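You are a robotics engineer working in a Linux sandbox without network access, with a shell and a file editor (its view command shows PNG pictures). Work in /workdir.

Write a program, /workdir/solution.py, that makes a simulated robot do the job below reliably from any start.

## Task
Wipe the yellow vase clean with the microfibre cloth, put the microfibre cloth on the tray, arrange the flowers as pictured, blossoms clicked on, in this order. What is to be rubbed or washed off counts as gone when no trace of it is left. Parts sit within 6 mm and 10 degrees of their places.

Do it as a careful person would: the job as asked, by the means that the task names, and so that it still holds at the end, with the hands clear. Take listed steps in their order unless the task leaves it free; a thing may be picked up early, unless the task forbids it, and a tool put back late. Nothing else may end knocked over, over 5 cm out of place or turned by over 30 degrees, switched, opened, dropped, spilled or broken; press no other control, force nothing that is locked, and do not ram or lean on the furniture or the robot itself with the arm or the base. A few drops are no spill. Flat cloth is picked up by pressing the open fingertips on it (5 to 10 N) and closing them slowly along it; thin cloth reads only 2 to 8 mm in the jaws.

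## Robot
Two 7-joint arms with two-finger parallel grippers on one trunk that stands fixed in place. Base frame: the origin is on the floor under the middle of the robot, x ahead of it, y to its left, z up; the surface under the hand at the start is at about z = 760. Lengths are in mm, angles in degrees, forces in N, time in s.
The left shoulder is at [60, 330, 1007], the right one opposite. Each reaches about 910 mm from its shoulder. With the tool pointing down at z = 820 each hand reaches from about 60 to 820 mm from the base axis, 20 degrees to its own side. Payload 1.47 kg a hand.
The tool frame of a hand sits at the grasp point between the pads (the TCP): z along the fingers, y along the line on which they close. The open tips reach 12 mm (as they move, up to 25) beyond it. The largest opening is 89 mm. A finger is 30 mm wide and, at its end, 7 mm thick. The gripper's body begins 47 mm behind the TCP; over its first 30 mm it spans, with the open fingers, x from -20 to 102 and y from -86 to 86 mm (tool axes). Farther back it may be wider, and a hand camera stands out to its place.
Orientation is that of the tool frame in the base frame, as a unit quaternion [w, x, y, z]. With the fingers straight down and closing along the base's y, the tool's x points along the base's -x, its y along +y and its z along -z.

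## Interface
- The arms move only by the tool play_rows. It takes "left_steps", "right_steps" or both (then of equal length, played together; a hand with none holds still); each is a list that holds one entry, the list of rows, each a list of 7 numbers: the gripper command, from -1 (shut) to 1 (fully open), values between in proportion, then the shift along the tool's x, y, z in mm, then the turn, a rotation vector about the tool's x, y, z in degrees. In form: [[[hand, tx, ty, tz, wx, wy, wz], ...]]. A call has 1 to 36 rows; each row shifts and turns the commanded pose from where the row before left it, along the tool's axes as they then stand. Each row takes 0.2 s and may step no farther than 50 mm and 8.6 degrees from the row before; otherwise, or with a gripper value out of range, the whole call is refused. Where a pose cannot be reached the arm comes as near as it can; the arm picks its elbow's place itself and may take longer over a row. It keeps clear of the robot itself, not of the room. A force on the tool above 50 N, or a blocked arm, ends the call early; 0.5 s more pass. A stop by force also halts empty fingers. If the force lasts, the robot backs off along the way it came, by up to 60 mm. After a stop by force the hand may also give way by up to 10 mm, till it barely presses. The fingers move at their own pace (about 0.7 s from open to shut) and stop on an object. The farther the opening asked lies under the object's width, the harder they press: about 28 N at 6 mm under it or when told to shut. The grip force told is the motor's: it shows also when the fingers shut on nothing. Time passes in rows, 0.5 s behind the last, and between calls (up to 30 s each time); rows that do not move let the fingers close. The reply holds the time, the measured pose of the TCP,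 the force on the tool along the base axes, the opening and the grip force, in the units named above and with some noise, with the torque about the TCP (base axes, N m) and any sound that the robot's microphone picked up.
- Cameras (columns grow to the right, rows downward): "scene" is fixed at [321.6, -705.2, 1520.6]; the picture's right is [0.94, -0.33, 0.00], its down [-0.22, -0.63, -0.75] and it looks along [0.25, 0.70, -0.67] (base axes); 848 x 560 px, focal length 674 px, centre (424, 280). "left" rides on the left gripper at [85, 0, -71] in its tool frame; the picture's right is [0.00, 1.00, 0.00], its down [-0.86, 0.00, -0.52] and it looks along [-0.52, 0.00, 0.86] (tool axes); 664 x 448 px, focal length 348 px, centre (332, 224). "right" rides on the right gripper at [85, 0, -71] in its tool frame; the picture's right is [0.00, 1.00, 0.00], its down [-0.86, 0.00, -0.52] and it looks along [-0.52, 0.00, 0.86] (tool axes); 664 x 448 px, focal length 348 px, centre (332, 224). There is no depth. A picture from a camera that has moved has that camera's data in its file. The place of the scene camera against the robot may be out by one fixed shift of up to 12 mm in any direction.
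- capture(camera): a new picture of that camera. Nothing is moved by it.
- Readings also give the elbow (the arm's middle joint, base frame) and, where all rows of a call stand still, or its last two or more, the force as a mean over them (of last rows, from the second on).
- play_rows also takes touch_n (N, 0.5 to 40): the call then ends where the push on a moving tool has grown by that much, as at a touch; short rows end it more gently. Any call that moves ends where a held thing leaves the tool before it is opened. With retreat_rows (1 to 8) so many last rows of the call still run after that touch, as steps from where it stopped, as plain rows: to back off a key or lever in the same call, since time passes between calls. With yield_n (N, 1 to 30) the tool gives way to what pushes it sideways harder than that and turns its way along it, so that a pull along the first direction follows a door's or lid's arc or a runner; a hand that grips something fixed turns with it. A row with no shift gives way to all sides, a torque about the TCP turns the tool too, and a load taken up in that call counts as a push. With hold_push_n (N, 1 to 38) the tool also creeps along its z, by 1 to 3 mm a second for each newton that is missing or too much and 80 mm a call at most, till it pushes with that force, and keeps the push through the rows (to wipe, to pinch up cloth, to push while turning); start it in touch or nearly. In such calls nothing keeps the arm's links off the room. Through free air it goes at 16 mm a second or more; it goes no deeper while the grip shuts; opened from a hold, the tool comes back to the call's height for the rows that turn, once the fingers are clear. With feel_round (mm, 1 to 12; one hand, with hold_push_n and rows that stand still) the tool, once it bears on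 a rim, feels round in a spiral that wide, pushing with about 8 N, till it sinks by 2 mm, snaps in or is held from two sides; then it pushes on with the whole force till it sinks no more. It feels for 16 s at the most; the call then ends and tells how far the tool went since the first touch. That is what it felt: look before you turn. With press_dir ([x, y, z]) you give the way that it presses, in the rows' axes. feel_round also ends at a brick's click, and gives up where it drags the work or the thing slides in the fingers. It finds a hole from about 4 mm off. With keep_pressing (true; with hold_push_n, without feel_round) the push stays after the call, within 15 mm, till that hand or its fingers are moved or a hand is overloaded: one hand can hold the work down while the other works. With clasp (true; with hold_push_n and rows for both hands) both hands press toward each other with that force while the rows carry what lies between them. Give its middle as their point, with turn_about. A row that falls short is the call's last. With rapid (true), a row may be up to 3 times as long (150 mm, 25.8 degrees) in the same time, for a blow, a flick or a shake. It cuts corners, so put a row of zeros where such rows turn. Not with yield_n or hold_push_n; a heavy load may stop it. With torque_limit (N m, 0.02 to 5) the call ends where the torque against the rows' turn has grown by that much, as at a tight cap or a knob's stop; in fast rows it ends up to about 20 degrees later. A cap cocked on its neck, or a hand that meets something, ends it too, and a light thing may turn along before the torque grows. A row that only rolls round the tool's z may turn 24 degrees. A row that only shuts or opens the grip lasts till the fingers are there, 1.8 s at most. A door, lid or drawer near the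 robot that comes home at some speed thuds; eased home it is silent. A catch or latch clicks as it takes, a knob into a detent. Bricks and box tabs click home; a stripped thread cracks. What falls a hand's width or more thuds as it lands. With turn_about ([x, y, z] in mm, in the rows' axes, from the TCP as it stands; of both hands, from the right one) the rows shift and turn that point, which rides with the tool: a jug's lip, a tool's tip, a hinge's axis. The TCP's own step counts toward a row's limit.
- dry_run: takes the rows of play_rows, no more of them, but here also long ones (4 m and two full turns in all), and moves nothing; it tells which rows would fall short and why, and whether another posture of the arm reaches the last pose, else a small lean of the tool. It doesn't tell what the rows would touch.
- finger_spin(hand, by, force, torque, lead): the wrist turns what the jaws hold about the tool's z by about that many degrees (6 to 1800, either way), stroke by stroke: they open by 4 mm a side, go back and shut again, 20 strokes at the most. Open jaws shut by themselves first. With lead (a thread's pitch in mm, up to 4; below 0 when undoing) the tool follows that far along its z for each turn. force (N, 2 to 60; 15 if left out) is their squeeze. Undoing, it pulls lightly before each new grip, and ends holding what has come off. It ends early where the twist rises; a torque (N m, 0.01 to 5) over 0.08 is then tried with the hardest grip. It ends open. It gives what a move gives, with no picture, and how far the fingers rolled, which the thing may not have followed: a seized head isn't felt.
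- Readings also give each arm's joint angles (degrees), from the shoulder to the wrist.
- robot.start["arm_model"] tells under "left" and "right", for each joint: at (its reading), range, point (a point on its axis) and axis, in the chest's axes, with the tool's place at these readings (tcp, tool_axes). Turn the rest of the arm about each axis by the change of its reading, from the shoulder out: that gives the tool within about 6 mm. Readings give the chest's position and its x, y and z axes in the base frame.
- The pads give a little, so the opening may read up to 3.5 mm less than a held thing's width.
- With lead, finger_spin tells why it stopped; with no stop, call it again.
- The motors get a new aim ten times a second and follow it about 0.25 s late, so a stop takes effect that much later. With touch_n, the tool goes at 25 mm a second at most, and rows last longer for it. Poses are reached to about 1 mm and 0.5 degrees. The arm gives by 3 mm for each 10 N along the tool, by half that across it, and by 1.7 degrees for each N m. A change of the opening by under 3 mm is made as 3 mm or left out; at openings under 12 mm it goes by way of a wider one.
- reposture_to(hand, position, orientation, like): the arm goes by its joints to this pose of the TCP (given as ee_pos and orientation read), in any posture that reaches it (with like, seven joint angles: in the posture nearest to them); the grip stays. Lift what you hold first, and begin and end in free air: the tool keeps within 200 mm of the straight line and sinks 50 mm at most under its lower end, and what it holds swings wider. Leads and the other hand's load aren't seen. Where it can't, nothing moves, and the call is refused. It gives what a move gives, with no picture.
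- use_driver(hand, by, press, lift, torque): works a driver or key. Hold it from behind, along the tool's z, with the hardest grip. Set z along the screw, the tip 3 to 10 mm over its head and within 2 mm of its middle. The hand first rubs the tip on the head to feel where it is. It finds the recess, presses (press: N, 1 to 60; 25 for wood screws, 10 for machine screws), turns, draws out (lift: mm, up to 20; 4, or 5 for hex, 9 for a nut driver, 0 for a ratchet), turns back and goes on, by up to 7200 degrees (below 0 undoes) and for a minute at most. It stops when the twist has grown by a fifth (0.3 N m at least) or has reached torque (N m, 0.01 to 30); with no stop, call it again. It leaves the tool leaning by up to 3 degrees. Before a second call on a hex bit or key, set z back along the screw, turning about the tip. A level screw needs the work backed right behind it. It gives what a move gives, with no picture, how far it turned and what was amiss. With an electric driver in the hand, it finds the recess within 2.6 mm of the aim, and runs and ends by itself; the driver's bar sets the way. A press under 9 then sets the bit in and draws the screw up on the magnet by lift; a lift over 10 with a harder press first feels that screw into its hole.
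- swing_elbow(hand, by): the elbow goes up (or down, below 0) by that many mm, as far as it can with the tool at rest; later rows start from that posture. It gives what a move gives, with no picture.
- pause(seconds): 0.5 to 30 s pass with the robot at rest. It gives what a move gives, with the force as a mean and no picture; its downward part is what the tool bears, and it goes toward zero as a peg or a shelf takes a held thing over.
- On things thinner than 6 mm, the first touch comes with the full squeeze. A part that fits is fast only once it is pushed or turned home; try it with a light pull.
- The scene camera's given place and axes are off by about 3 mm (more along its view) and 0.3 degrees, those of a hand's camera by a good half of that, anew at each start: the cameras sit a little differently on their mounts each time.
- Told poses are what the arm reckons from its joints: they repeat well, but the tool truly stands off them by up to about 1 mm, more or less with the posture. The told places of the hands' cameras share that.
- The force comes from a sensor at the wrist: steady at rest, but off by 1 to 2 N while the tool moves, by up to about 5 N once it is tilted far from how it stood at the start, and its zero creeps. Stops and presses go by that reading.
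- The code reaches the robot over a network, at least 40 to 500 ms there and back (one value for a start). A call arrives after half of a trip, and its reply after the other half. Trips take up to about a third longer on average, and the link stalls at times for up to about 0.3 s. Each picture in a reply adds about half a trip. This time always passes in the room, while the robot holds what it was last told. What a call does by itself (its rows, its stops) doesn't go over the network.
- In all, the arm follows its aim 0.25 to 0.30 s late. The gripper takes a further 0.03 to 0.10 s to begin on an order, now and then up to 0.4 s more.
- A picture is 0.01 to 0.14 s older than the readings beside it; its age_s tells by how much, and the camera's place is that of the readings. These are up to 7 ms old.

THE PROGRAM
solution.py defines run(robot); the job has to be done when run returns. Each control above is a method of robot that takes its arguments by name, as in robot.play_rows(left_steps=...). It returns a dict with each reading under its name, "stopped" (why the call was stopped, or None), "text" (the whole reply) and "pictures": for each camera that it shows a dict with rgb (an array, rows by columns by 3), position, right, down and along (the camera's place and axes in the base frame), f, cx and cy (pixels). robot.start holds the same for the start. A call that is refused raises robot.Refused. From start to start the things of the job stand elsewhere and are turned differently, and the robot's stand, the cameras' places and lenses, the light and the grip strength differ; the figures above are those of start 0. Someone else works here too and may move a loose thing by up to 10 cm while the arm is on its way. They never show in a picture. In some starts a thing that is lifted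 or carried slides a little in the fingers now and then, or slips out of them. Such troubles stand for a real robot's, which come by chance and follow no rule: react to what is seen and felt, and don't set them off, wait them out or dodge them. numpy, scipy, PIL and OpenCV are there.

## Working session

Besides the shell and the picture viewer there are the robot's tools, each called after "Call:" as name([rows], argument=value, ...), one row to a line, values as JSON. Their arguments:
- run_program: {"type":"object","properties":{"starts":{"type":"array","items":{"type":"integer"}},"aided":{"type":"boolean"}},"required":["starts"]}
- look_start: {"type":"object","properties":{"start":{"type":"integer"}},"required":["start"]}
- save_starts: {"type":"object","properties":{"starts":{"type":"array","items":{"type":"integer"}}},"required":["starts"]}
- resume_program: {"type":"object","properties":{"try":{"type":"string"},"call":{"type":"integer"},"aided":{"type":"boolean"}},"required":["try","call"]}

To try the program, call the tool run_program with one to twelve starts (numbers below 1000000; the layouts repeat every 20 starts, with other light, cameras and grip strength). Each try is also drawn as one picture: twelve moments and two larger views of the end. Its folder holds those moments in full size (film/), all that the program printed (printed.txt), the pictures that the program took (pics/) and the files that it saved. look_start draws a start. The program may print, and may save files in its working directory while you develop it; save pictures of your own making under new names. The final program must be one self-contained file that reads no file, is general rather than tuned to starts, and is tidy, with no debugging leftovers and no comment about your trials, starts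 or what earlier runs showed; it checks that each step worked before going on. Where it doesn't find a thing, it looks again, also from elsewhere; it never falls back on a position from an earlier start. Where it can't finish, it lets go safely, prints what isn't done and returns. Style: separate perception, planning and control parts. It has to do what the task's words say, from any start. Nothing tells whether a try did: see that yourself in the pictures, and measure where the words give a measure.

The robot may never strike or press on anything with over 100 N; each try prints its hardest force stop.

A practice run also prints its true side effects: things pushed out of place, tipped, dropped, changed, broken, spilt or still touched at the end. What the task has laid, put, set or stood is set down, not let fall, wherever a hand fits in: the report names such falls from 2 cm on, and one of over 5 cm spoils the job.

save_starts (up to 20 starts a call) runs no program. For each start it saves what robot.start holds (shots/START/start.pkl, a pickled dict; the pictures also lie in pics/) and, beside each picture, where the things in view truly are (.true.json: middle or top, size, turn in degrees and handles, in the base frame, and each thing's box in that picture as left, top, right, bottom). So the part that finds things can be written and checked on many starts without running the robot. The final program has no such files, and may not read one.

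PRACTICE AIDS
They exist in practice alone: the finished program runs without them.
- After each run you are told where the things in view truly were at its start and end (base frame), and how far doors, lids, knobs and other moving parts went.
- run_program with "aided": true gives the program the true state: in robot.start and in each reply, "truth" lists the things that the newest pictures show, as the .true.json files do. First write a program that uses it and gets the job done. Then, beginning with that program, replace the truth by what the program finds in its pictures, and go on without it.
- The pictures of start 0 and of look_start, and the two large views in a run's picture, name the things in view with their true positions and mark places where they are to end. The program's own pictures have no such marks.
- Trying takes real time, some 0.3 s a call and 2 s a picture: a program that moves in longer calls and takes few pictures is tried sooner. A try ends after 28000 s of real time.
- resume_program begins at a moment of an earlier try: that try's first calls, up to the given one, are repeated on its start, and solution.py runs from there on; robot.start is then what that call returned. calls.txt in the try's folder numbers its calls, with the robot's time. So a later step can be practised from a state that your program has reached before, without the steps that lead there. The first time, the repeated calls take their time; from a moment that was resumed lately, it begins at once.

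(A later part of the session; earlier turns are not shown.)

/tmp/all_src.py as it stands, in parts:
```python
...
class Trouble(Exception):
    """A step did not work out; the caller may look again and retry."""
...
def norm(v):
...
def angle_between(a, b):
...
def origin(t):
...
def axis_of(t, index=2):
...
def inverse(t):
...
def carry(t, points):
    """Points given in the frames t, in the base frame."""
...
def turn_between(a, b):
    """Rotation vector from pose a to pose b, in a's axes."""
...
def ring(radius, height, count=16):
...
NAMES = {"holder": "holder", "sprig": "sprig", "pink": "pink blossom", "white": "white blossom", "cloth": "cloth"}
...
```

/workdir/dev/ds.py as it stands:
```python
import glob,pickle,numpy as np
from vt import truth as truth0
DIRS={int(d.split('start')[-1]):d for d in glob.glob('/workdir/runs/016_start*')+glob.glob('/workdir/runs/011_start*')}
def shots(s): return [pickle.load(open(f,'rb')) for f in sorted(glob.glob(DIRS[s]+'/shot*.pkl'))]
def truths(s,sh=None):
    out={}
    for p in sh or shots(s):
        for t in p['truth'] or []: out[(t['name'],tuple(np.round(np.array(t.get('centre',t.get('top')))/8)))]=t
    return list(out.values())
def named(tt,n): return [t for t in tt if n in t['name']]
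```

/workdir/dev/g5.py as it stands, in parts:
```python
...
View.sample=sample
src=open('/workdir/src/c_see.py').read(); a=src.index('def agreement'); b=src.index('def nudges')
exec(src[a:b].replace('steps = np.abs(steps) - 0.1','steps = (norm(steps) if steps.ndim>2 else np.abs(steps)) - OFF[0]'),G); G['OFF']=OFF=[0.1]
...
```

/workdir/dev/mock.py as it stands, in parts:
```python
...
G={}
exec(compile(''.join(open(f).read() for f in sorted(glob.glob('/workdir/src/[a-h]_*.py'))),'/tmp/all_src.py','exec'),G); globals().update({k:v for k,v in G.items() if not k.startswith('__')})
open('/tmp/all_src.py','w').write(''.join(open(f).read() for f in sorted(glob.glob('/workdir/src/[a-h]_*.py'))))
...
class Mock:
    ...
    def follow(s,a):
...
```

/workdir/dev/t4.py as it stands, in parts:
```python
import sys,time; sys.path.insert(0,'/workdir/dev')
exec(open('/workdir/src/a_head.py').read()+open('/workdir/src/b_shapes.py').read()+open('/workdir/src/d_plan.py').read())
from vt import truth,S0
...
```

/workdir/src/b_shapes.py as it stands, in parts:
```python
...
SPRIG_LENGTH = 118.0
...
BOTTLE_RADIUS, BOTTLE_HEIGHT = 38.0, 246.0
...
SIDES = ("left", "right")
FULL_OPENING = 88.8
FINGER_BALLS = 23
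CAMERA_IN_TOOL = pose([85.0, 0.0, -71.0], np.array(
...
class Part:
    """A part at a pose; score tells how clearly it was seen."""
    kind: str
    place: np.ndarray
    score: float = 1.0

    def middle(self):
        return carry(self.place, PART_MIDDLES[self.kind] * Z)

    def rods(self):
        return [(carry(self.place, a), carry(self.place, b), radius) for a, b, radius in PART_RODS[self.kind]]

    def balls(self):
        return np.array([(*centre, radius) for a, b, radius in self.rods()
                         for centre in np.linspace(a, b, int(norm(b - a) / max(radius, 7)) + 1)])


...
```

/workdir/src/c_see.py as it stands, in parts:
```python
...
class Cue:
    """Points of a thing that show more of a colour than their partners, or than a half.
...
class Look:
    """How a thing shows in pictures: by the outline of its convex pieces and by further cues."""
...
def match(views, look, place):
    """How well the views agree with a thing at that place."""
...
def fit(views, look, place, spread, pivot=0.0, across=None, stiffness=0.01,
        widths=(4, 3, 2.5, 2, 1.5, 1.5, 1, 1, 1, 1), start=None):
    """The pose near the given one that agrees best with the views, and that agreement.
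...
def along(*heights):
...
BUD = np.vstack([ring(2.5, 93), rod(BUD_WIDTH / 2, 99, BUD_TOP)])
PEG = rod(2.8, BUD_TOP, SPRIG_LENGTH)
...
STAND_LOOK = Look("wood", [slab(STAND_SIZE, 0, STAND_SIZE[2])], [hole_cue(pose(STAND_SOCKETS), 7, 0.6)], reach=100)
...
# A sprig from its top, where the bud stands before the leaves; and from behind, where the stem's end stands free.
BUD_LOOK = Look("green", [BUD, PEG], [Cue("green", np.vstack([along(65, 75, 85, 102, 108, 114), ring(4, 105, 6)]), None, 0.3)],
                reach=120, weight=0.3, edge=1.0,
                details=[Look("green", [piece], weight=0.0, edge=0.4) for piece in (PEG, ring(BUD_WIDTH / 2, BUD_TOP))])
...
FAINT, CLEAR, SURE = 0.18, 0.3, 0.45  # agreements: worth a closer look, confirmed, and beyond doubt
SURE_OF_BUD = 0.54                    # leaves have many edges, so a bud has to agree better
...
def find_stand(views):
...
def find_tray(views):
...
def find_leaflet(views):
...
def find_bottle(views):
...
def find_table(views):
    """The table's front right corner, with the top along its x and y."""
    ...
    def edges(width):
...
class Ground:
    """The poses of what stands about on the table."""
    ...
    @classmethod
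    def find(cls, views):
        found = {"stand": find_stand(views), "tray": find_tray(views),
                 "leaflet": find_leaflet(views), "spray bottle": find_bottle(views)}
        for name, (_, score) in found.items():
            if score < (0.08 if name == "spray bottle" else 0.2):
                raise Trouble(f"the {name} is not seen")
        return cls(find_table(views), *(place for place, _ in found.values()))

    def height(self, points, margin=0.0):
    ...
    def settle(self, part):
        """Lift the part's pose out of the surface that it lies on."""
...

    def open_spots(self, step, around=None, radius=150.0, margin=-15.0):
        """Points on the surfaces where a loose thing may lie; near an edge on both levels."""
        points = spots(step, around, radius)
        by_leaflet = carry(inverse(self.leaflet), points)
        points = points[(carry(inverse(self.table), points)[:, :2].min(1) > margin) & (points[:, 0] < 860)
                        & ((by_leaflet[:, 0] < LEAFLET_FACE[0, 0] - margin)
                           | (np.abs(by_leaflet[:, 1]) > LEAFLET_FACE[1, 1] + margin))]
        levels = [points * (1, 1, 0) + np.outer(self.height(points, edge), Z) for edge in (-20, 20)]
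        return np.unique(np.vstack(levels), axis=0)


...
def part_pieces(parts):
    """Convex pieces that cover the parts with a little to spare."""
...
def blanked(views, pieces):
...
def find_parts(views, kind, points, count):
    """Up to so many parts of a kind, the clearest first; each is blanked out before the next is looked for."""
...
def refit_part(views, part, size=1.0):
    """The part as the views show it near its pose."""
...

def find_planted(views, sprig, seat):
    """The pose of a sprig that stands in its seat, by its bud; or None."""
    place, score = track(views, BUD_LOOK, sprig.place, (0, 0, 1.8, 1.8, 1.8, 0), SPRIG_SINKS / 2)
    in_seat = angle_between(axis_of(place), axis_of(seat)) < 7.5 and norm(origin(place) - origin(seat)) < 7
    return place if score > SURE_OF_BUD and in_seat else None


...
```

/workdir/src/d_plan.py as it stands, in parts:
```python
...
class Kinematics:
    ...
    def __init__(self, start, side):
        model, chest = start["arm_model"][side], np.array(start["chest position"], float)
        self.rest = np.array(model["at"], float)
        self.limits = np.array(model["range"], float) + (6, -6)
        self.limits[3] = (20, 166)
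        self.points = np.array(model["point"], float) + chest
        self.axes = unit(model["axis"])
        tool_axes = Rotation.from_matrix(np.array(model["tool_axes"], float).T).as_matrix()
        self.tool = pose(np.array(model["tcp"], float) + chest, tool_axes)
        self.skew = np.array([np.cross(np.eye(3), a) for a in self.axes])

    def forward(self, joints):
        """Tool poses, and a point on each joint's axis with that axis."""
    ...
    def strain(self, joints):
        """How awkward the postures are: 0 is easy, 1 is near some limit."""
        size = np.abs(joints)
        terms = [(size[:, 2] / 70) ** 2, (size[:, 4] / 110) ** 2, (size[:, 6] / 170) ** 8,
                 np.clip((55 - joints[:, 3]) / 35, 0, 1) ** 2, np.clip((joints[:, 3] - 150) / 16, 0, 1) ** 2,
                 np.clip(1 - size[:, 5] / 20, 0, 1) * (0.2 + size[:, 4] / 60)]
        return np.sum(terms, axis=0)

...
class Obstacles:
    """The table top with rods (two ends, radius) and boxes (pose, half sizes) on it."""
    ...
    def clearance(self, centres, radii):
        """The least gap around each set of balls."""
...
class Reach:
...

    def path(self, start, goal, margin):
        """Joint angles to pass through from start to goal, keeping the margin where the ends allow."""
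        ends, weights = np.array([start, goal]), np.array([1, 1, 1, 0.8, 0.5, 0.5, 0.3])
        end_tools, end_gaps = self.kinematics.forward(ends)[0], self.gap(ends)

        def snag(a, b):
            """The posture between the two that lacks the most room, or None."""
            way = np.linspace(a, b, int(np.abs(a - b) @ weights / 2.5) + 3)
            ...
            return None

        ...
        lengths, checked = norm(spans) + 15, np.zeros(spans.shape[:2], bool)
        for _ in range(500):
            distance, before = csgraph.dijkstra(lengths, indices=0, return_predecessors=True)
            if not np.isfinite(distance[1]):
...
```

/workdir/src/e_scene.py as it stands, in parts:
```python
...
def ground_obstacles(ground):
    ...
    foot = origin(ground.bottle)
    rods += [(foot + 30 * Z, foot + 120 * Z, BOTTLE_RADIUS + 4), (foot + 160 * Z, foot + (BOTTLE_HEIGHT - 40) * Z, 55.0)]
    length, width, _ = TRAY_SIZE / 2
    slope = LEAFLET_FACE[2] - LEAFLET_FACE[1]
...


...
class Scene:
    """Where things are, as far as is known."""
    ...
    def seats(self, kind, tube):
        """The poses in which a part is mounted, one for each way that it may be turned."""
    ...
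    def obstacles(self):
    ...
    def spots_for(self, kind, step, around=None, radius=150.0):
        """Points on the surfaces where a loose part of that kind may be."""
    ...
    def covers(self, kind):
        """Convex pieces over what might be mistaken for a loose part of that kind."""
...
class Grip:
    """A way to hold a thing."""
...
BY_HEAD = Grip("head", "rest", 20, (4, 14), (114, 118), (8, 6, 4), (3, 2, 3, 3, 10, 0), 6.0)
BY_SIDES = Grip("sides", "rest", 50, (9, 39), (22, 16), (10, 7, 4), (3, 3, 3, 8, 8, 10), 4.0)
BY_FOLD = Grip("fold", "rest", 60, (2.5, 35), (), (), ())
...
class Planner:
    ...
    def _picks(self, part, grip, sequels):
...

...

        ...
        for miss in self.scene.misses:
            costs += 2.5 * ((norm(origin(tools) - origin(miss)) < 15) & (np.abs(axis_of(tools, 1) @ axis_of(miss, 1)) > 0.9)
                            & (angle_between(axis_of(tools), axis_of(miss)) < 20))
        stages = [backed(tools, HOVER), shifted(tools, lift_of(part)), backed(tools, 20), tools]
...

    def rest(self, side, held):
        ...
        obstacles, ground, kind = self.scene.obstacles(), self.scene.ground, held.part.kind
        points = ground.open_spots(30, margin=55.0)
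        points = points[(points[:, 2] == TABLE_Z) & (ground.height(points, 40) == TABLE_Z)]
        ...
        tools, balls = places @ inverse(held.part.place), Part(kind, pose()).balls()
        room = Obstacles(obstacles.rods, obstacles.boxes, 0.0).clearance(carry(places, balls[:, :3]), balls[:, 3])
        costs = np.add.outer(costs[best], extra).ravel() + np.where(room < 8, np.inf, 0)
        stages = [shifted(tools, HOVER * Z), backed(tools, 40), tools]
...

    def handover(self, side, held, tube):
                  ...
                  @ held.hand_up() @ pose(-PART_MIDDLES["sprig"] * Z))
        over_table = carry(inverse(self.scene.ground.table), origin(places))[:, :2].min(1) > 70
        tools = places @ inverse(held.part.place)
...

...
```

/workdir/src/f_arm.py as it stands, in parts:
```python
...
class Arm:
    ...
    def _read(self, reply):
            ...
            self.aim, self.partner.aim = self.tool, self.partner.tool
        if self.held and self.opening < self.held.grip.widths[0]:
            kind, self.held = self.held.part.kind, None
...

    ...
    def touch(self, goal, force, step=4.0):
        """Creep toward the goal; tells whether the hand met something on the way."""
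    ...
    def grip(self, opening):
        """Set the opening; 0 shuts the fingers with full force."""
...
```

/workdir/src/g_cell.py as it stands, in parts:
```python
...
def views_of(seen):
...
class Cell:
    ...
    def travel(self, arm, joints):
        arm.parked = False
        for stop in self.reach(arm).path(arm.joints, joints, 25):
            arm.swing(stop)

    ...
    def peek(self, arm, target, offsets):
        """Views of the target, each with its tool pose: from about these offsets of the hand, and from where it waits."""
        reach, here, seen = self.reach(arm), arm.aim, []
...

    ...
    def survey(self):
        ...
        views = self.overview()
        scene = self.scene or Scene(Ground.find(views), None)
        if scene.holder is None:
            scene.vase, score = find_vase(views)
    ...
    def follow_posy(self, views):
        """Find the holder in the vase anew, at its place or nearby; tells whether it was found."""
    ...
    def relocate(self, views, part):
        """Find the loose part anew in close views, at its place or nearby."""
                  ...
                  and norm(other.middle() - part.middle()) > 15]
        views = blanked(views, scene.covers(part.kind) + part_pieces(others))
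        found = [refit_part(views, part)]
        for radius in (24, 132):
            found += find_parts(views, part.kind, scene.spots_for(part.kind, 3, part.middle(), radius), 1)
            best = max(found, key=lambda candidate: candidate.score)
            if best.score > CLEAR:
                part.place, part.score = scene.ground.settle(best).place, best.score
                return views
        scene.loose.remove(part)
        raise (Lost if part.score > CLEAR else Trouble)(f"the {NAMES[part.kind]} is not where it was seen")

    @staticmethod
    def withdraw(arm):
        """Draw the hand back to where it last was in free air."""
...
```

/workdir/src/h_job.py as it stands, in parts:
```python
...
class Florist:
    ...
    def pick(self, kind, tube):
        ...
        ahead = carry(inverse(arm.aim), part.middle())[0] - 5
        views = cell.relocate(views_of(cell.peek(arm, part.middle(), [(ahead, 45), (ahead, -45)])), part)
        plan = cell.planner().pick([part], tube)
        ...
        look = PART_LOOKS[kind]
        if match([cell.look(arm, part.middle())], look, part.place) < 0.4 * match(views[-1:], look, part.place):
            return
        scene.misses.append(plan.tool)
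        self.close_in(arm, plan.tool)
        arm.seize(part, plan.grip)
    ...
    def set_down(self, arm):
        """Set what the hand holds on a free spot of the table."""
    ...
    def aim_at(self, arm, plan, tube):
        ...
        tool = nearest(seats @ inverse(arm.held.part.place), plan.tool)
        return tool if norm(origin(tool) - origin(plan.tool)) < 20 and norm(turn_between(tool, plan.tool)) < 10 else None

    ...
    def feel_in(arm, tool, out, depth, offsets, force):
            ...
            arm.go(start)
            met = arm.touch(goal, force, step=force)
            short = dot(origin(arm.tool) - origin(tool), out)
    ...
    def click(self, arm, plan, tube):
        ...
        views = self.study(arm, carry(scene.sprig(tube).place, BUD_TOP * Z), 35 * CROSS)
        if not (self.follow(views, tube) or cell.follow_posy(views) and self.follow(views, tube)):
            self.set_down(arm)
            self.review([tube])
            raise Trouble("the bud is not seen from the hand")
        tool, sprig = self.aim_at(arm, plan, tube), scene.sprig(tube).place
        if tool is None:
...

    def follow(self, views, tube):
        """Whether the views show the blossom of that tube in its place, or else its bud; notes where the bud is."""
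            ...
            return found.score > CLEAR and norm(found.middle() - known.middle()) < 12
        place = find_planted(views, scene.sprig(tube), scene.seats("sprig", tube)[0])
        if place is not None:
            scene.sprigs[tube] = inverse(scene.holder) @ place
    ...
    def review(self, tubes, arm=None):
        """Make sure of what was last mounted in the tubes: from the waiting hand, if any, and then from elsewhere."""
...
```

```bash
cd /workdir; python - <<'EOF'
def edit(p,*pairs):
    p='/workdir/src/'+p; s=open(p).read()
    for a,b in zip(pairs[::2],pairs[1::2]):
        assert s.count(a)==1,(p,a,s.count(a)); s=s.replace(a,b)
    open(p,'w').write(s)
edit('b_shapes.py','''    """A part at a pose; score tells how clearly it was seen."""
    kind: str
    place: np.ndarray
    score: float = 1.0
''','''    """A part at a pose; score tells how clearly it was seen, and views holds the close ones that showed it there."""
    kind: str
    place: np.ndarray
    score: float = 1.0
    views: list = field(default_factory=list)
''','FULL_OPENING = 88.8\n','FULL_OPENING, EMPTY = 88.8, 1.5  # what the fingers read when open, and at most when shut on nothing\n')
edit('c_see.py','''    def find(cls, views):
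        found = {"stand": find_stand(views), "tray": find_tray(views),
                 "leaflet": find_leaflet(views), "spray bottle": find_bottle(views)}
        for name, (_, score) in found.items():
            if score < (0.08 if name == "spray bottle" else 0.2):
                raise Trouble(f"the {name} is not seen")
        return cls(find_table(views), *(place for place, _ in found.values()))
''','''    def find(cls, views, known=None):
        """Find it all; what is hidden now counts as unmoved, if it is known."""
        places = {"table": known.table if known else find_table(views)}
        for name, finder, least in (("stand", find_stand, 0.25), ("tray", find_tray, 0.25),
                                    ("leaflet", find_leaflet, 0.2), ("bottle", find_bottle, 0.08)):
            place, score = finder(views)
            if score < least and not known:
                raise Trouble(f"the {name} is not seen")
            places[name] = place if score >= least else getattr(known, name)
        return cls(**places)

    def inside(self, points):
        """How far the points lie within the table's edges."""
        return carry(inverse(self.table), points)[..., :2].min(-1)
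''','''        points = points[(carry(inverse(self.table), points)[:, :2].min(1) > margin) & (points[:, 0] < 860)''',
'''        points = points[(self.inside(points) > margin) & (points[:, 0] < 860)''',
'def open_spots(self, step, around=None, radius=150.0, margin=-15.0):','def open_spots(self, step, around=None, radius=150.0, margin=-25.0):',
'''def find_planted(views, sprig, seat):
    """The pose of a sprig that stands in its seat, by its bud; or None."""''','''def find_planted(views, sprig, seat, least):
    """The pose of a sprig that stands in its seat, by its bud; or None if that agrees less than asked."""''',
'return place if score > SURE_OF_BUD and in_seat else None','return place if score > least and in_seat else None',
'''BUD_LOOK = Look("green", [BUD, PEG], [Cue("green", np.vstack([along(65, 75, 85, 102, 108, 114), ring(4, 105, 6)]), None, 0.3)],
                reach=120, weight=0.3, edge=1.0,''','''BUD_BODY = Cue("green", np.vstack([along(65, 75, 85, 102, 108, 114), ring(4, 105, 6)]), weight=0.3)
BUD_LOOK = Look("green", [BUD, PEG], [BUD_BODY], reach=120, weight=0.3, edge=1.0,''')
edit('d_plan.py','self.limits[3] = (20, 166)','self.limits[3] = (32, 166)',
'np.clip((55 - joints[:, 3]) / 35, 0, 1) ** 2','np.clip((58 - joints[:, 3]) / 24, 0, 1) ** 2',
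'''    def path(self, start, goal, margin):
        """Joint angles to pass through from start to goal, keeping the margin where the ends allow."""''',
'''    def path(self, start, goal, margin, shun=None):
        """Joint angles to pass through from start to goal, keeping the margin where the ends allow.

        shun tells of points whether the hand had better not stop there.
        """''',
'''        for _ in range(500):
''','''        if shun:
            lengths += 150 * shun(origin(self.kinematics.forward(nodes)[0]))
        for _ in range(500):
''')
edit('e_scene.py','''BY_SIDES = Grip("sides", "rest", 50, (9, 39), (22, 16), (10, 7, 4), (3, 3, 3, 8, 8, 10), 4.0)''',
'''BY_SIDES = Grip("sides", "rest", 50, (20, 39), (22, 16), (11, 8), (3, 3, 3, 8, 8, 10), 4.0)''',
'''        room = Obstacles(obstacles.rods, obstacles.boxes, 0.0).clearance(carry(places, balls[:, :3]), balls[:, 3])
        costs = np.add.outer(costs[best], extra).ravel() + np.where(room < 8, np.inf, 0)''',
'''        centres = carry(places, balls[:, :3])
        room = np.minimum(Obstacles(obstacles.rods, obstacles.boxes, 0.0).clearance(centres, balls[:, 3]),
                          ground.inside(centres).min(1) - 35)
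        costs = np.add.outer(costs[best], extra).ravel() + np.where(room < 8, np.inf, 0)''',
'points = ground.open_spots(30, margin=55.0)','points = ground.open_spots(30, margin=65.0)',
'over_table = carry(inverse(self.scene.ground.table), origin(places))[:, :2].min(1) > 70',
'over_table = self.scene.ground.inside(carry(places, along(0, SPRIG_LENGTH))).min(1) > 60',
'''    rods += [(foot + 30 * Z, foot + 120 * Z, BOTTLE_RADIUS + 4), (foot + 160 * Z, foot + (BOTTLE_HEIGHT - 40) * Z, 55.0)]''',
'''    rods += [(foot + 30 * Z, foot + 120 * Z, BOTTLE_RADIUS + 4),
             (foot + 160 * Z, foot + (BOTTLE_HEIGHT - 40) * Z, 55.0)]''',
'''            costs += 2.5 * ((norm(origin(tools) - origin(miss)) < 15) & (np.abs(axis_of(tools, 1) @ axis_of(miss, 1)) > 0.9)
                            & (angle_between(axis_of(tools), axis_of(miss)) < 20))''',
'''            costs += 2.5 * ((norm(origin(tools) - origin(miss)) < 15) & (axis_of(tools) @ axis_of(miss) > 0.94)
                            & (np.abs(axis_of(tools, 1) @ axis_of(miss, 1)) > 0.9))''')
edit('f_arm.py','if self.held and self.opening < self.held.grip.widths[0]:','if self.held and self.opening < EMPTY:')
edit('g_cell.py','''        arm.parked = False
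        for stop in self.reach(arm).path(arm.joints, joints, 25):''','''        arm.parked = False
        beyond_table = (lambda points: self.scene.ground.inside(points) < 40) if arm.held else None
        for stop in self.reach(arm).path(arm.joints, joints, 25, beyond_table):''',
'''        scene = self.scene or Scene(Ground.find(views), None)
''','''        scene = self.scene or Scene(None, None)
        scene.ground = Ground.find(views, scene.ground)
''',
'''        views = blanked(views, scene.covers(part.kind) + part_pieces(others))
        found = [refit_part(views, part)]
        for radius in (24, 132):
            found += find_parts(views, part.kind, scene.spots_for(part.kind, 3, part.middle(), radius), 1)
            best = max(found, key=lambda candidate: candidate.score)
            if best.score > CLEAR:
                part.place, part.score = scene.ground.settle(best).place, best.score
                return views
''','''        stand, score = fit(views, STAND_LOOK, scene.ground.stand, (4, 4, 0, 0, 0, 1.5))
        if score > SURE:
            scene.ground.stand = stand
        views = blanked(views, scene.covers(part.kind) + part_pieces(others))
        found = [refit_part(views, part)]
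        for radius in (24, 132):
            found += find_parts(views, part.kind, scene.spots_for(part.kind, 3, part.middle(), radius), 1)
            best = max(found, key=lambda candidate: candidate.score)
            if part.views and found[0].score > max(CLEAR, best.score - 0.08):  # the earlier close views still hold
                best, views = refit_part(part.views + views, part), part.views + views
            if best.score > CLEAR:
                part.place, part.score, part.views = scene.ground.settle(best).place, best.score, views[-9:]
                return
''',
'''        """Views of the target, each with its tool pose: from about these offsets of the hand, and from where it waits."""''',
'''        """Views of the target with their tool poses: from about these offsets of the hand, and from where it waits."""''')
edit('h_job.py','''        views = cell.relocate(views_of(cell.peek(arm, part.middle(), [(ahead, 45), (ahead, -45)])), part)''',
'''        cell.relocate(views_of(cell.peek(arm, part.middle(), [(ahead, 45), (ahead, -45)])), part)''',
'''< 0.4 * match(views[-1:], look, part.place):
            return
        scene.misses.append(plan.tool)
''','''< 0.4 * match(part.views[-1:], look, part.place):
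            return
        for other in scene.loose:  # the fingers may disturb them
            other.views = []
        scene.misses.append(plan.tool)
''',
'''        if not (self.follow(views, tube) or cell.follow_posy(views) and self.follow(views, tube)):
            self.set_down(arm)
            self.review([tube])
            raise Trouble("the bud is not seen from the hand")
''','''        if not self.follow(views, tube):
            cell.follow_posy(views)
            if not self.follow(views, tube, SURE):
                self.set_down(arm)
                self.review([tube])
                raise Trouble("the bud is not seen from the hand")
''','''    def follow(self, views, tube):''','''    def follow(self, views, tube, least=SURE_OF_BUD):''',
'''scene.seats("sprig", tube)[0])
        if place is not None:''','''scene.seats("sprig", tube)[0], least)
        if place is not None:''',
'''        return tool if norm(origin(tool) - origin(plan.tool)) < 20 and norm(turn_between(tool, plan.tool)) < 10 else None''',
'''        near = norm(origin(tool) - origin(plan.tool)) < 20 and norm(turn_between(tool, plan.tool)) < 10
        return tool if near else None''',
'''            met = arm.touch(goal, force, step=force)''','''            met = arm.touch(goal, force, step=force)  # the lighter the touch, the shorter the rows''')
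EOF
cd dev; cat mocks.sh; sed -n 1,200p mock.py | cut -c1-170 | head -90
```

```text
#!/bin/bash
cd /workdir/dev; L=${@:-0 1 2 3 4 5 6 9 10 11 12 13 14 15 19}
echo $L | tr ' ' '\n' | OMP_NUM_THREADS=1 xargs -P 2 -I{} sh -c 'python mock.py {} > /tmp/mock{}.txt 2>&1'
for i in $L; do echo == $i; grep -v -E "took|MOUNTED|handed|held|laid|let go" /tmp/mock$i.txt | uniq -c | cut -c1-125 | head -12; done
"""kinematic mock: python mock.py LAYOUT [v]"""
import sys,os,pickle,glob,time,traceback
import numpy as np
N=int(sys.argv[1]); VERB=len(sys.argv)>2
G={}
exec(compile(''.join(open(f).read() for f in sorted(glob.glob('/workdir/src/[a-h]_*.py'))),'/tmp/all_src.py','exec'),G); globals().update({k:v for k,v in G.items() if not
open('/tmp/all_src.py','w').write(''.join(open(f).read() for f in sorted(glob.glob('/workdir/src/[a-h]_*.py'))))
np.set_printoptions(suppress=True,precision=1)
D=pickle.load(open(f'/workdir/v/scene{N}.pkl','rb'))
class W: pass
W.ground=Ground(**D['ground']); W.vase=D['vase'].copy(); W.cloth=D['cloth'].copy(); W.mark=D['mark']%360; W.dirty=True
W.parts=[Part(k,p.copy()) for k,p in D['parts']]; W.mounted=[]; [W.ground.settle(p) for p in W.parts]; W.pics=0; W.calls=0
for k,n in (('sprig',5),('pink',4),('white',1)):
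    while sum(p.kind==k for p in W.parts)>n: W.parts.remove([p for p in W.parts if p.kind==k][-1])
    if sum(p.kind==k for p in W.parts)<n:
        print('adding',k)
        W.parts.append(Part(k,frame((360,-267,770.5),heading(14,21),Z)@pose(-14*Z)) if k=='white' else Part(k,frame((330,-120,762.5),heading(-20,9))))
def say(*a): print('%6.1f'%R.t,*[np.round(x,1) if isinstance(x,(np.ndarray,float)) else x for x in a],flush=True)
class Mock:
    class Refused(Exception): pass
    def __init__(s,n):
        s.start=pickle.load(open(f'/workdir/shots/{n%20}/start.pkl','rb')); s.t=0
        s.K={a:Kinematics(s.start,a) for a in SIDES}; s.q={a:np.array(s.start[a+'_joint angles']) for a in s.K}; s.w={a:88.8 for a in s.K}
        s.aim={a:s.tool(a) for a in s.K}; s.held={a:None for a in s.K}; s.heard=''; s.worst={}
    def tool(s,a): return s.K[a].forward(s.q[a])[0][0]
    def rep(s,stopped=None):
        o={'time_s':s.t,'stopped':stopped,'text':'','heard':s.heard}; s.heard=''; W.calls+=1
        for a in s.K:
            T=s.tool(a); x,y,z,w=Rotation.from_matrix(T[:3,:3]).as_quat()
            o.update({a+'_ee_pos':origin(T).round(1).tolist(),a+'_orientation':[w,x,y,z],a+'_joint angles':s.q[a].tolist(),a+'_wrist_force':[0,0,0],a+'_grip_width':s.w[a]
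        if stopped: s.aim={a:s.tool(a) for a in s.K}
        return o
    def follow(s,a):
        h=s.held[a]; T=s.tool(a)
        if h and h[0]=='vase':
            W.mark=h[2]+wrap(azimuth_of(axis_of(T,1))-h[1])
        elif h and h[0]!='cloth': h[0].place=T@h[1]
    def monitor(s,a,what):
        b=SIDES[1-SIDES.index(a)]; c,r=s.K[a].balls(s.q[a],hand_balls(s.w[a])); c2,r2=s.K[b].balls(s.q[b],hand_balls(s.w[b]))
        hs=[h[0] for h in s.held.values() if h]
        o=ball_obstacles(c2[0],r2); o.floor=0
        obs={'arm':(o,8),'ground':(ground_obstacles(W.ground),0),'parts':(part_obstacles([p for p in W.parts+W.mounted if p not in hs]),-3.2)}
        if not(s.held[a] and s.held[a][0]=='vase'): obs['vase']=(vase_obstacles(W.vase),0)
        for k,(o,lim) in obs.items():
            g=o.clearance(c,r)[0]
            if g<lim and g<s.worst.get((k,int(s.t/10)),99)-2: s.worst[(k,int(s.t/10))]=g; say('   GAP',what,a,k,float(g),origin(s.tool(a)),'ball',int((o.distance(c)-r).ar
        if s.held[a] and isinstance(s.held[a][0],Part) and what=='swing':
            bl=s.held[a][0].balls(); g=(obs['ground'][0]+obs['parts'][0]+vase_obstacles(W.vase)).clearance(bl[:,:3],bl[:,3])
            if g<0: say('   LOADGAP',a,float(g))
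    def contact(s,a):
        h=s.held[a]; T=s.tool(a); tip=carry(T,finger_reach(s.w[a])*Z)
        if h is None: return W.cloth is not None and norm((tip-W.cloth)[:2])<50 and tip[2]<780
        if h[0]=='cloth': return tip[2]<783 or (norm((tip-origin(W.vase))[:2])<vase_radius(tip[2]-760)+20 and tip[2]<900)
        if h[0]=='vase': return False
        p=h[0]; bl=p.balls()
        if p.kind=='holder' and norm((origin(p.place)-origin(W.vase))[:2])<6: return origin(p.place)[2]<882
        for m in W.mounted:
            if p.kind=='sprig' and m.kind=='holder':
                for mo in m.place@HOLDER_MOUTHS:
                    l=carry(inverse(mo),origin(p.place))
                    if norm(l[:2])<3 and l[2]<-29.5: return True
            if p.kind in('pink','white') and m.kind=='sprig':
                l=carry(inverse(m.place),origin(p.place))
                if norm(l[:2])<2 and l[2]<BUD_TOP+0.5: return True
        return (bl[:,2]-bl[:,3]).min()<760.0
    def fingers(s,a,want):
        T=s.tool(a); h=s.held[a]
        if h:
            if want>s.w[a]+3:
                s.held[a]=None; s.w[a]=want
                if h[0]=='cloth': W.cloth=carry(T,24*Z)*(1,1,0)+760*Z; say('cloth laid',carry(inverse(W.ground.tray),W.cloth))
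                elif h[0]=='vase': say('vase let go, mark',W.mark)
                elif any(g and g[0] is h[0] for g in s.held.values()): say('handed over',origin(T))
                elif origin(h[0].place)[2]>860: W.parts.remove(h[0]); W.mounted.append(h[0]); say('MOUNTED',h[0].kind,a,origin(h[0].place)-origin(W.vase),'lean',float(ang
                else:
                    p=h[0]; say('set down',p.kind,origin(p.place),'tilt',float(angle_between(axis_of(p.place),Z)))
                    if p.kind=='sprig': p.place=frame(origin(p.place)*(1,1,0)+762.3*Z,heading(azimuth_of(axis_of(p.place)),9.5))
            return
        if want<s.w[a]:
            if want<20 and norm(origin(T)-origin(W.vase)-143*Z)<8: s.held[a]=('vase',azimuth_of(axis_of(T,1)),W.mark); s.w[a]=71.2; say('vase held',a,'lean',float(angle_b
            tip=carry(T,24*Z)
            if want<5 and W.cloth is not None and norm((tip-W.cloth)[:2])<50 and tip[2]<790: s.held[a]=('cloth',); W.cloth=None; s.w[a]=12; say('cloth held',a,'lean',floa
            if want<5:
                best=min(((norm(carry(p.place,hh*Z)-carry(T,17*Z)),i,w,n) for i,p in enumerate(W.parts) for hh,w,n in {'holder':[(50,13.2,'tube')],'sprig':[(107,11.2,'bud
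                if best[0]<12:
                    p=W.parts[best[1]]; s.held[a]=(p,inverse(T)@p.place); s.w[a]=best[2]
                    say('took',p.kind,best[3],a,origin(T),'tool tilt',float(angle_between(axis_of(T),-Z)),'to axis',float(angle_between(axis_of(T),-axis_of(p.place))),'q'
        s.w[a]=want
    def play_rows(s,left_steps=None,right_steps=None,touch_n=None,hold_push_n=None,**k):
        a='left' if left_steps else 'right'; rows=(left_steps or right_steps)[0]; s.t+=0.8; assert len(rows)<=36
```

```bash
cd /workdir; python - <<'EOF'
p='/workdir/src/g_cell.py'; s=open(p).read()
old=s[s.index("        found = [refit_part(views, part)]\n"):s.index("    @staticmethod\n    def withdraw")]
new='''        stayed = refit_part(views, part)
        for radius in (24, 132):
            found = find_parts(views, part.kind, scene.spots_for(part.kind, 3, part.middle(), radius), 1)
            best = max([stayed, *found], key=lambda candidate: candidate.score)
            if best.score > CLEAR:
                break
        else:
            scene.loose.remove(part)
            raise (Lost if part.score > CLEAR else Trouble)(f"the {NAMES[part.kind]} is not where it was seen")
        if part.views and stayed.score > max(CLEAR, best.score - 0.08):  # the earlier close views still hold
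            views = part.views + views
            best = refit_part(views, part)
        part.place, part.score, part.views = scene.ground.settle(best).place, best.score, views[-9:]

'''
s=s.replace(old,new); open(p,'w').write(s)
EOF
cd dev; sed -n 91,200p mock.py | cut -c1-260; sed -i "s#^DIRS=.*#DIRS={int(d.split('start')[-1]):d for d in glob.glob('/workdir/runs/016_start*')+glob.glob('/workdir/runs/011_start*')+['/workdir/runs/017_start107','/workdir/runs/018_start57']}#; s#for f in sorted(glob.glob(DIRS\[s\]+'/shot\*.pkl'))\]#for f in sorted(glob.glob(DIRS[s]+'/shot*.pkl'))[:8 if s>50 else 99]]#" ds.py; (OMP_NUM_THREADS=1 python p2.py 1 2 3 20 24 25 26 29 107 > /tmp/p2a.txt 2>&1 &  OMP_NUM_THREADS=1 python p2.py 30 31 32 33 34 35 39 57 > /tmp/p2b.txt 2>&1; wait); cat /tmp/p2a.txt /tmp/p2b.txt | cut -c1-150 | grep -E '!!|Err|Trace'
```

```text
        for i,r in enumerate(rows):
            assert -1<=r[0]<=1 and np.linalg.norm(r[1:4])<=50 and np.linalg.norm(r[4:])<=8.6,r
            new=s.aim[a]@pose(r[1:4],Rotation.from_rotvec(r[4:],degrees=True).as_matrix()); s.t+=0.2
            for T in blend(s.aim[a],new,int(norm(r[1:4])*2)+1 if touch_n else 2)[1:]:
                q,ok=s.K[a].follow(s.q[a],T[None],8); s.q[a]=q[0]; s.follow(a)
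                if not ok[0]: say('   SHORT',a,origin(T),s.q[a].round())
                if touch_n and s.contact(a): return s.rep('touch')
            s.aim[a]=new; s.fingers(a,(r[0]+1)*44.4); s.monitor(a,'rows')
            if s.held[a] and s.held[a][0]=='cloth' and s.contact(a) and origin(new)[2]>820 and abs(wrap(azimuth_of(origin(new)-origin(W.vase))-W.mark))<10: W.dirty=False
        if hold_push_n and hold_push_n>10: s.heard='snap'
        if VERB: say('     rows',a,len(rows),origin(s.aim[a]))
        return s.rep()
    def reposture_to(s,hand,position,orientation,like):
        s.t+=1+abs(s.q[hand]-like).max()/45
        for q in np.linspace(s.q[hand],like,int(abs(s.q[hand]-like).max()/4)+2): s.q[hand]=q; s.follow(hand); s.monitor(hand,'swing')
        s.aim[hand]=s.tool(hand)
        if VERB: say('     swing',hand,origin(s.aim[hand]))
        return s.rep()
    def pause(s,seconds): s.t+=seconds; return s.rep()
    def capture(s,camera):
        W.pics+=1; s.t+=0.5; C=s.tool(camera)@CAMERA_IN_TOOL
        return {'pictures':{camera:dict(position=origin(C),right=axis_of(C,0),down=axis_of(C,1),along=axis_of(C,2),f=348,cx=332,cy=224,rgb=np.zeros((448,664,3),np.uint8),snap=[(p,p.place.copy()) for p in W.parts+W.mounted])}}
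R=Mock(N)
_init,_within=View.__init__,View.within
def init(s,p,pieces): _init(s,p,pieces); s.base=pose(); s.snap=p['snap']
def within(s,place): v=_within(s,place); v.base=place; return v
View.__init__,View.within=init,within
def kind_of(look):
    if look is BUD_LOOK or look is STEM_LOOK: return 'sprig'
    for d in (PART_LOOKS,HELD_LOOKS):
        for k,v in d.items():
            if v is look: return k
def fit_(views,look,place,spread,pivot=0.0,*a,**k):
    views=[v for v in views if v.frames(carry(place,pivot*Z),look.reach)]
    if not views: say('   no view of',kind_of(look)); return place,0.0
    if look is VASE_LOOK: return W.vase,0.5
    v=views[-1]; c=[inverse(v.base)@T for p,T in v.snap if p.kind==kind_of(look)]
    T=min(c,key=lambda T:norm(carry(T,60*Z*(kind_of(look)=='sprig'))-carry(place,60*Z*(kind_of(look)=='sprig'))))
    pt=carry(T,(111 if look is BUD_LOOK else PART_MIDDLES[kind_of(look)])*Z)
    if not any(v.frames(pt,0) for v in views): say('   out of view',kind_of(look)); return place,0.0
    return (T,0.65) if norm(origin(T)-origin(place))<15 else (place,0.05)
def find_parts_(views,kind,points,count):
    c=[Part(kind,p.place.copy(),0.55) for p in (W.parts if points[:,2].min()<800 else W.mounted) if p.kind==kind and norm((points-p.middle())[:,:2]).min()<10 and not any(h and h[0] is p for h in R.held.values())]
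    c.sort(key=lambda p:norm((points.mean(0)-p.middle())[:2])); return c[:count]
def find_mark_(views,vase,least,within=None):
    seen=np.array([a for a in np.arange(0,360,1.5) if any(dot(unit(v.position-origin(vase)-80*Z-45*heading(a)),heading(a,20))>0.35 and v.frames(origin(vase)+80*Z+45*heading(a),0) for v in views)])
    vis=len(seen) and np.abs(wrap(seen-W.mark)).min()<3
    return (Mark(W.mark,80,14,15) if W.dirty and vis else None),seen
G.update(fit=fit_,match=lambda *a:0.5,find_parts=find_parts_,find_vase=lambda v,a=None:(W.vase,0.5),find_cloth=lambda v:(W.cloth,1.0),find_mark=find_mark_)
Ground.find=classmethod(lambda c,v:W.ground)
TIMES={}
for cls,names in ((Planner,'pick put rest handover view cloth wipe rim'),(Reach,'path')):
    for n in names.split():
        def mk(f,n):
            def g(*a,**k):
                t=time.process_time()
                try: return f(*a,**k)
                finally: e=TIMES.setdefault(n,[0,0,0]); d=time.process_time()-t; e[0]+=1; e[1]+=d; e[2]=max(e[2],d)
            return g
        setattr(cls,n,mk(getattr(cls,n),n))
_path=Reach.path
def path_(s,a,b,m):
    try: return _path(s,a,b,m)
    except Trouble:
        T=s.kinematics.forward(np.array([a,b]))[0]; c,r=s.kinematics.balls(np.array([a,b]),s.hand)
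        say('NOPATH',a.round(),b.round(),origin(T).round().tolist(),axis_of(T).round(2).tolist(),s.gap(np.array([a,b])),(s.obstacles.distance(c)-r).argmin(1)); pickle.dump((vars(s.kinematics),s.hand,vars(s.obstacles),a,b),open(f'/tmp/nopath{N}.pkl','wb')); sys
Reach.path=path_
t0=time.time()
try: G['run'](R)
except Exception: traceback.print_exc()
say('END layout',N,'mounted',len(W.mounted),'dirty',W.dirty,'calls',W.calls,'pics',W.pics,'cpu',time.time()-t0,{k:(v[0],round(v[1],1),round(v[2],1)) for k,v in TIMES.items()})
if os.environ.get('X'): exec(open(os.environ['X']).read())
     P 0.49/3,3/0 0.54/2,3/0 0.45/1,4/0 0.38/2,2/1 W 0.55/0,4/0 0.18/198,-9/69!! mark [-97.8  81.   12.8  15. ]
     P 0.59/3,1/0 0.48/4,2/1 0.45/3,1/0 0.38/4,3/0 W 0.48/1,2/-1 0.20/390,3/-67!! mark [-100.    78.8   10.5    9.8]
     P 0.53/2,1/1 0.54/0,1/0 0.38/2,1/1 0.37/1,0/-1 W 0.57/3,2/-4 0.22/55,5/65!! mark [-97.5  81.   12.   15. ]
     P 0.45/0,1/1 0.58/1,1/0 0.48/2,1/0 0.40/2,2/1 W 0.57/2,3/1 0.23/644,6/68!! mark [-94.   85.1   3.    4.9]
     P 0.42/2,1/0 0.43/3,1/0 0.41/2,1/0 0.41/2,1/0 W 0.50/3,1/0 0.19/460,-10/71!! mark [-95.9  83.2  15.6  14.2]
     P 0.49/4,1/0 0.47/1,1/0 0.51/4,1/1 0.55/5,1/1 W 0.52/5,1/0 0.25/446,1/67!! mark [-100.    79.7   13.5   15.2]
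     P 0.37/5,1/1 0.36/6,1/0 0.34/4,1/0 0.31/5,1/0 W 0.27/702,6/0!! mark [-83.8  87.4   7.2   9.4]
107 t 13 cloth [-2.2  1.9] H 0.64/1,0/0 S 0.66/2,-1/0 0.66/2,0/0 0.60/2,2/-1 0.54/9,9/-9!! 0.64/2,-0/0
     P 0.60/3,1/1 0.60/3,1/1 0.59/2,1/0 0.66/3,1/1 W 0.54/3,1/0 0.23/659,5/67!! mark [-98.   82.8  12.5   9.3]
30 t 16 cloth [-0.4  2.9] H 0.56/1,1/0 S 0.64/2,6/0 0.62/1,5/-1 0.61/2,5/0 0.45/9,11/-11!! 0.42/2,-0/0
     P 0.56/3,4/0 0.52/2,2/0 0.49/2,2/0 0.40/2,0/0 W 0.55/3,5/1 0.23/401,7/0!! mark [-97.5  79.5  10.5  15. ]
     P 0.60/2,2/1 0.53/1,2/0 0.51/4,2/1 0.46/3,2/1 W 0.58/3,3/0 0.20/505,5/67!! mark [-99.5  80.2  13.5  15.8]
     P 0.69/4,2/0 0.62/1,2/0 0.61/1,2/0 0.34/4,-0/-1 W 0.67/1,3/0 0.22/355,-0/67!! mark [-94.   77.2  12.   15.8]
     P 0.53/2,2/1 0.59/1,2/0 0.59/1,1/0 0.50/1,2/0 W 0.65/3,2/0 0.25/713,-1/68!! mark [-97.5  80.2  12.   15.8]
     P 0.44/3,2/0 0.51/1,4/1 0.43/1,1/0 0.41/4,4/1 W 0.58/1,3/1 0.22/429,2/0!! mark [-98.5  83.2  10.5  11.2]
35 t 14 cloth [-1.8  0.9] H 0.66/2,3/2 S 0.63/2,1/0 0.60/1,2/0 0.59/1,2/0 0.54/1,3/0 0.44/5,46/-71!! 0.25/1,13/34!!
     P 0.61/2,2/0 0.60/2,1/0 0.46/3,3/0 0.46/2,2/1 W 0.64/2,2/1 0.19/403,1/0!! mark [-101.    79.5   10.5    9. ]
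39 t 15 cloth [-3.2 -3.9] H 0.58/2,4/0 S 0.63/1,2/0 0.64/3,2/0 0.59/2,4/0 0.57/1,3/0 0.49/6,15/-5!!
     P 0.52/1,3/0 0.58/4,3/0 0.49/0,3/0 0.48/1,1/0 W 0.68/4,3/0 0.31/484,-5/70!! mark None
     P 0.55/1,1/0 0.55/3,1/1 0.51/3,1/1 0.57/2,1/1 W 0.53/3,1/1 0.33/19,1/68!! mark [-99.5  85.5   9.    6.5]
```

```bash
cd /workdir/dev; sed -i 's/^Ground.find=.*/Ground.find=classmethod(lambda c,v,k=None:W.ground); G["track"]=fit_/; s/^def path_(s,a,b,m):/def path_(s,a,b,m,sh=None):/; s/try: return _path(s,a,b,m)/try: return _path(s,a,b,m,sh)/; s/    if look is VASE_LOOK: return W.vase,0.5/    if look is STAND_LOOK: return place,0.0\n    if look is VASE_LOOK: return W.vase,0.5/' mock.py; sed -i 's/0 1 2 3 4 5 6 9 10/0 1 2 3 4 5 6 7 17 9 10/' mocks.sh; time ./mocks.sh 2>&1 | cut -c1-110 | grep -v "Done\.$"
```

```text
== 0
      1  580.4    no view of None
      1  773.1 END layout 0 mounted 11 dirty False calls 448 pics 179 cpu 28.5 {'path': (81, 2.2, 0.2), 'view'
== 1
      1  649.5    no view of None
      1  693.9    no view of None
     11 Trouble: there is no room to set the pink blossom down.
      1 Not done: mounting a pink blossom.
      1  750.2 END layout 1 mounted 10 dirty False calls 430 pics 178 cpu 29.5 {'path': (79, 2.1, 0.2), 'view'
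== 2
      1  602.5 set down white [ 300.  -250.   761.2] tilt 0.0
      1  737.5    no view of None
      1  794.2 set down pink [ 300.  -250.   761.1] tilt 0.0
      1  860.9 END layout 2 mounted 11 dirty False calls 506 pics 198 cpu 33.3 {'path': (93, 2.5, 0.4), 'view'
== 3
      1  629.1    no view of None
      1  689.6 set down pink [360.  260.  761.2] tilt 0.0
      1  705.9    no view of None
      1  762.3 set down pink [360.  259.9 761.1] tilt 0.0
      1  778.7    no view of None
      1  845.5 set down pink [366.5 248.7 768.2] tilt 69.0
      1  877.5 set down pink [360.  349.9 761.1] tilt 0.0
      1  894.1    no view of None
      1  946.3 END layout 3 mounted 11 dirty False calls 549 pics 204 cpu 38.9 {'path': (103, 3.0, 0.2), 'view
== 4
      1  725.5 END layout 4 mounted 11 dirty False calls 421 pics 177 cpu 25.3 {'path': (76, 1.7, 0.2), 'view'
== 5
      1  700.8 END layout 5 mounted 11 dirty False calls 404 pics 173 cpu 23.6 {'path': (72, 1.7, 0.2), 'view'
== 6
      1  338.9    no view of None
      1  489.1 set down sprig [ 332.5 -412.3  764.6] tilt 80.0
      1  591.6    no view of None
      1  773.9 END layout 6 mounted 11 dirty False calls 449 pics 179 cpu 27.2 {'path': (80, 2.0, 0.2), 'view'
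== 7
      1 adding sprig
      1  492.8 set down sprig [283.  318.4 764.9] tilt 80.0
      1  507.5    no view of None
      1  646.9    no view of None
      1  775.0    no view of None
      1  830.6 END layout 7 mounted 11 dirty False calls 478 pics 189 cpu 29.1 {'path': (88, 2.0, 0.1), 'view'
== 17
      1  489.8 set down sprig [297.5 337.6 765. ] tilt 80.0
      1  502.4    no view of None
      1  782.9 END layout 17 mounted 11 dirty False calls 452 pics 182 cpu 28.9 {'path': (79, 2.3, 0.2), 'view
== 9
      1 adding white
      1  588.3 set down white [270.  290.  761.1] tilt 0.0
      1  832.8 END layout 9 mounted 11 dirty False calls 484 pics 190 cpu 31.9 {'path': (89, 2.3, 0.2), 'view'
== 10
      1 adding sprig
      1  163.6    no view of None
      1  761.2 set down pink [ 360.  -280.1  761.2] tilt 0.0
      1  827.1 END layout 10 mounted 11 dirty False calls 484 pics 190 cpu 30.4 {'path': (89, 2.2, 0.1), 'view
== 11
      1  793.4 END layout 11 mounted 11 dirty False calls 457 pics 184 cpu 30.1 {'path': (85, 2.0, 0.2), 'view
== 12
      1  190.2    no view of None
      1  457.7 set down sprig [ 497.6 -547.5  764.6] tilt 80.0
      1  478.5 set down sprig [ 497.6 -547.5  764.6] tilt 80.0
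      1  499.0 set down sprig [ 497.6 -547.5  764.6] tilt 80.0
      1  519.4 set down sprig [ 497.6 -547.5  764.6] tilt 80.0
      1  539.8 set down sprig [ 497.6 -547.5  764.6] tilt 80.0
      1  560.3 set down sprig [ 497.6 -547.5  764.6] tilt 80.0
      1  580.7 set down sprig [ 497.6 -547.5  764.6] tilt 80.0
      1  601.2 set down sprig [ 497.6 -547.5  764.6] tilt 80.0
      1  621.6 set down sprig [ 497.6 -547.5  764.6] tilt 80.0
      1  642.0 set down sprig [ 497.6 -547.5  764.6] tilt 80.0
      1  662.5 set down sprig [ 497.6 -547.5  764.6] tilt 80.0
== 13
      1  217.3    no view of None
      1  772.6 set down pink [360.1 170.  761.2] tilt 0.0
      1  836.8 END layout 13 mounted 11 dirty False calls 485 pics 190 cpu 33.3 {'path': (87, 2.8, 0.3), 'view
== 14
      1  712.6 set down pink [330.  170.  761.1] tilt 0.0
      1  773.6 END layout 14 mounted 11 dirty False calls 452 pics 182 cpu 31.6 {'path': (81, 2.4, 0.3), 'view
== 15
      1 adding sprig
      1  185.6    no view of None
      1  412.2    GAP rows left parts -5.2 [ 408.2 -176.3  802.8] ball 23
      1  487.1 set down sprig [252.4  82.5 764.6] tilt 80.0
      1  505.2    no view of None
      1  633.0    no view of None
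      1  770.1 END layout 15 mounted 11 dirty False calls 449 pics 181 cpu 33.4 {'path': (81, 2.5, 0.4), 'view
== 19
      1 adding sprig
      1  435.2 NOPATH [-66. -36.  -0. 119.   0.  98.  -0.] [-6. 34.  9. 91. 46. 91. 48.] [[170.0, 580.0, 1150.
real	4m29.886s
user	8m24.576s
sys	0m15.386s
```

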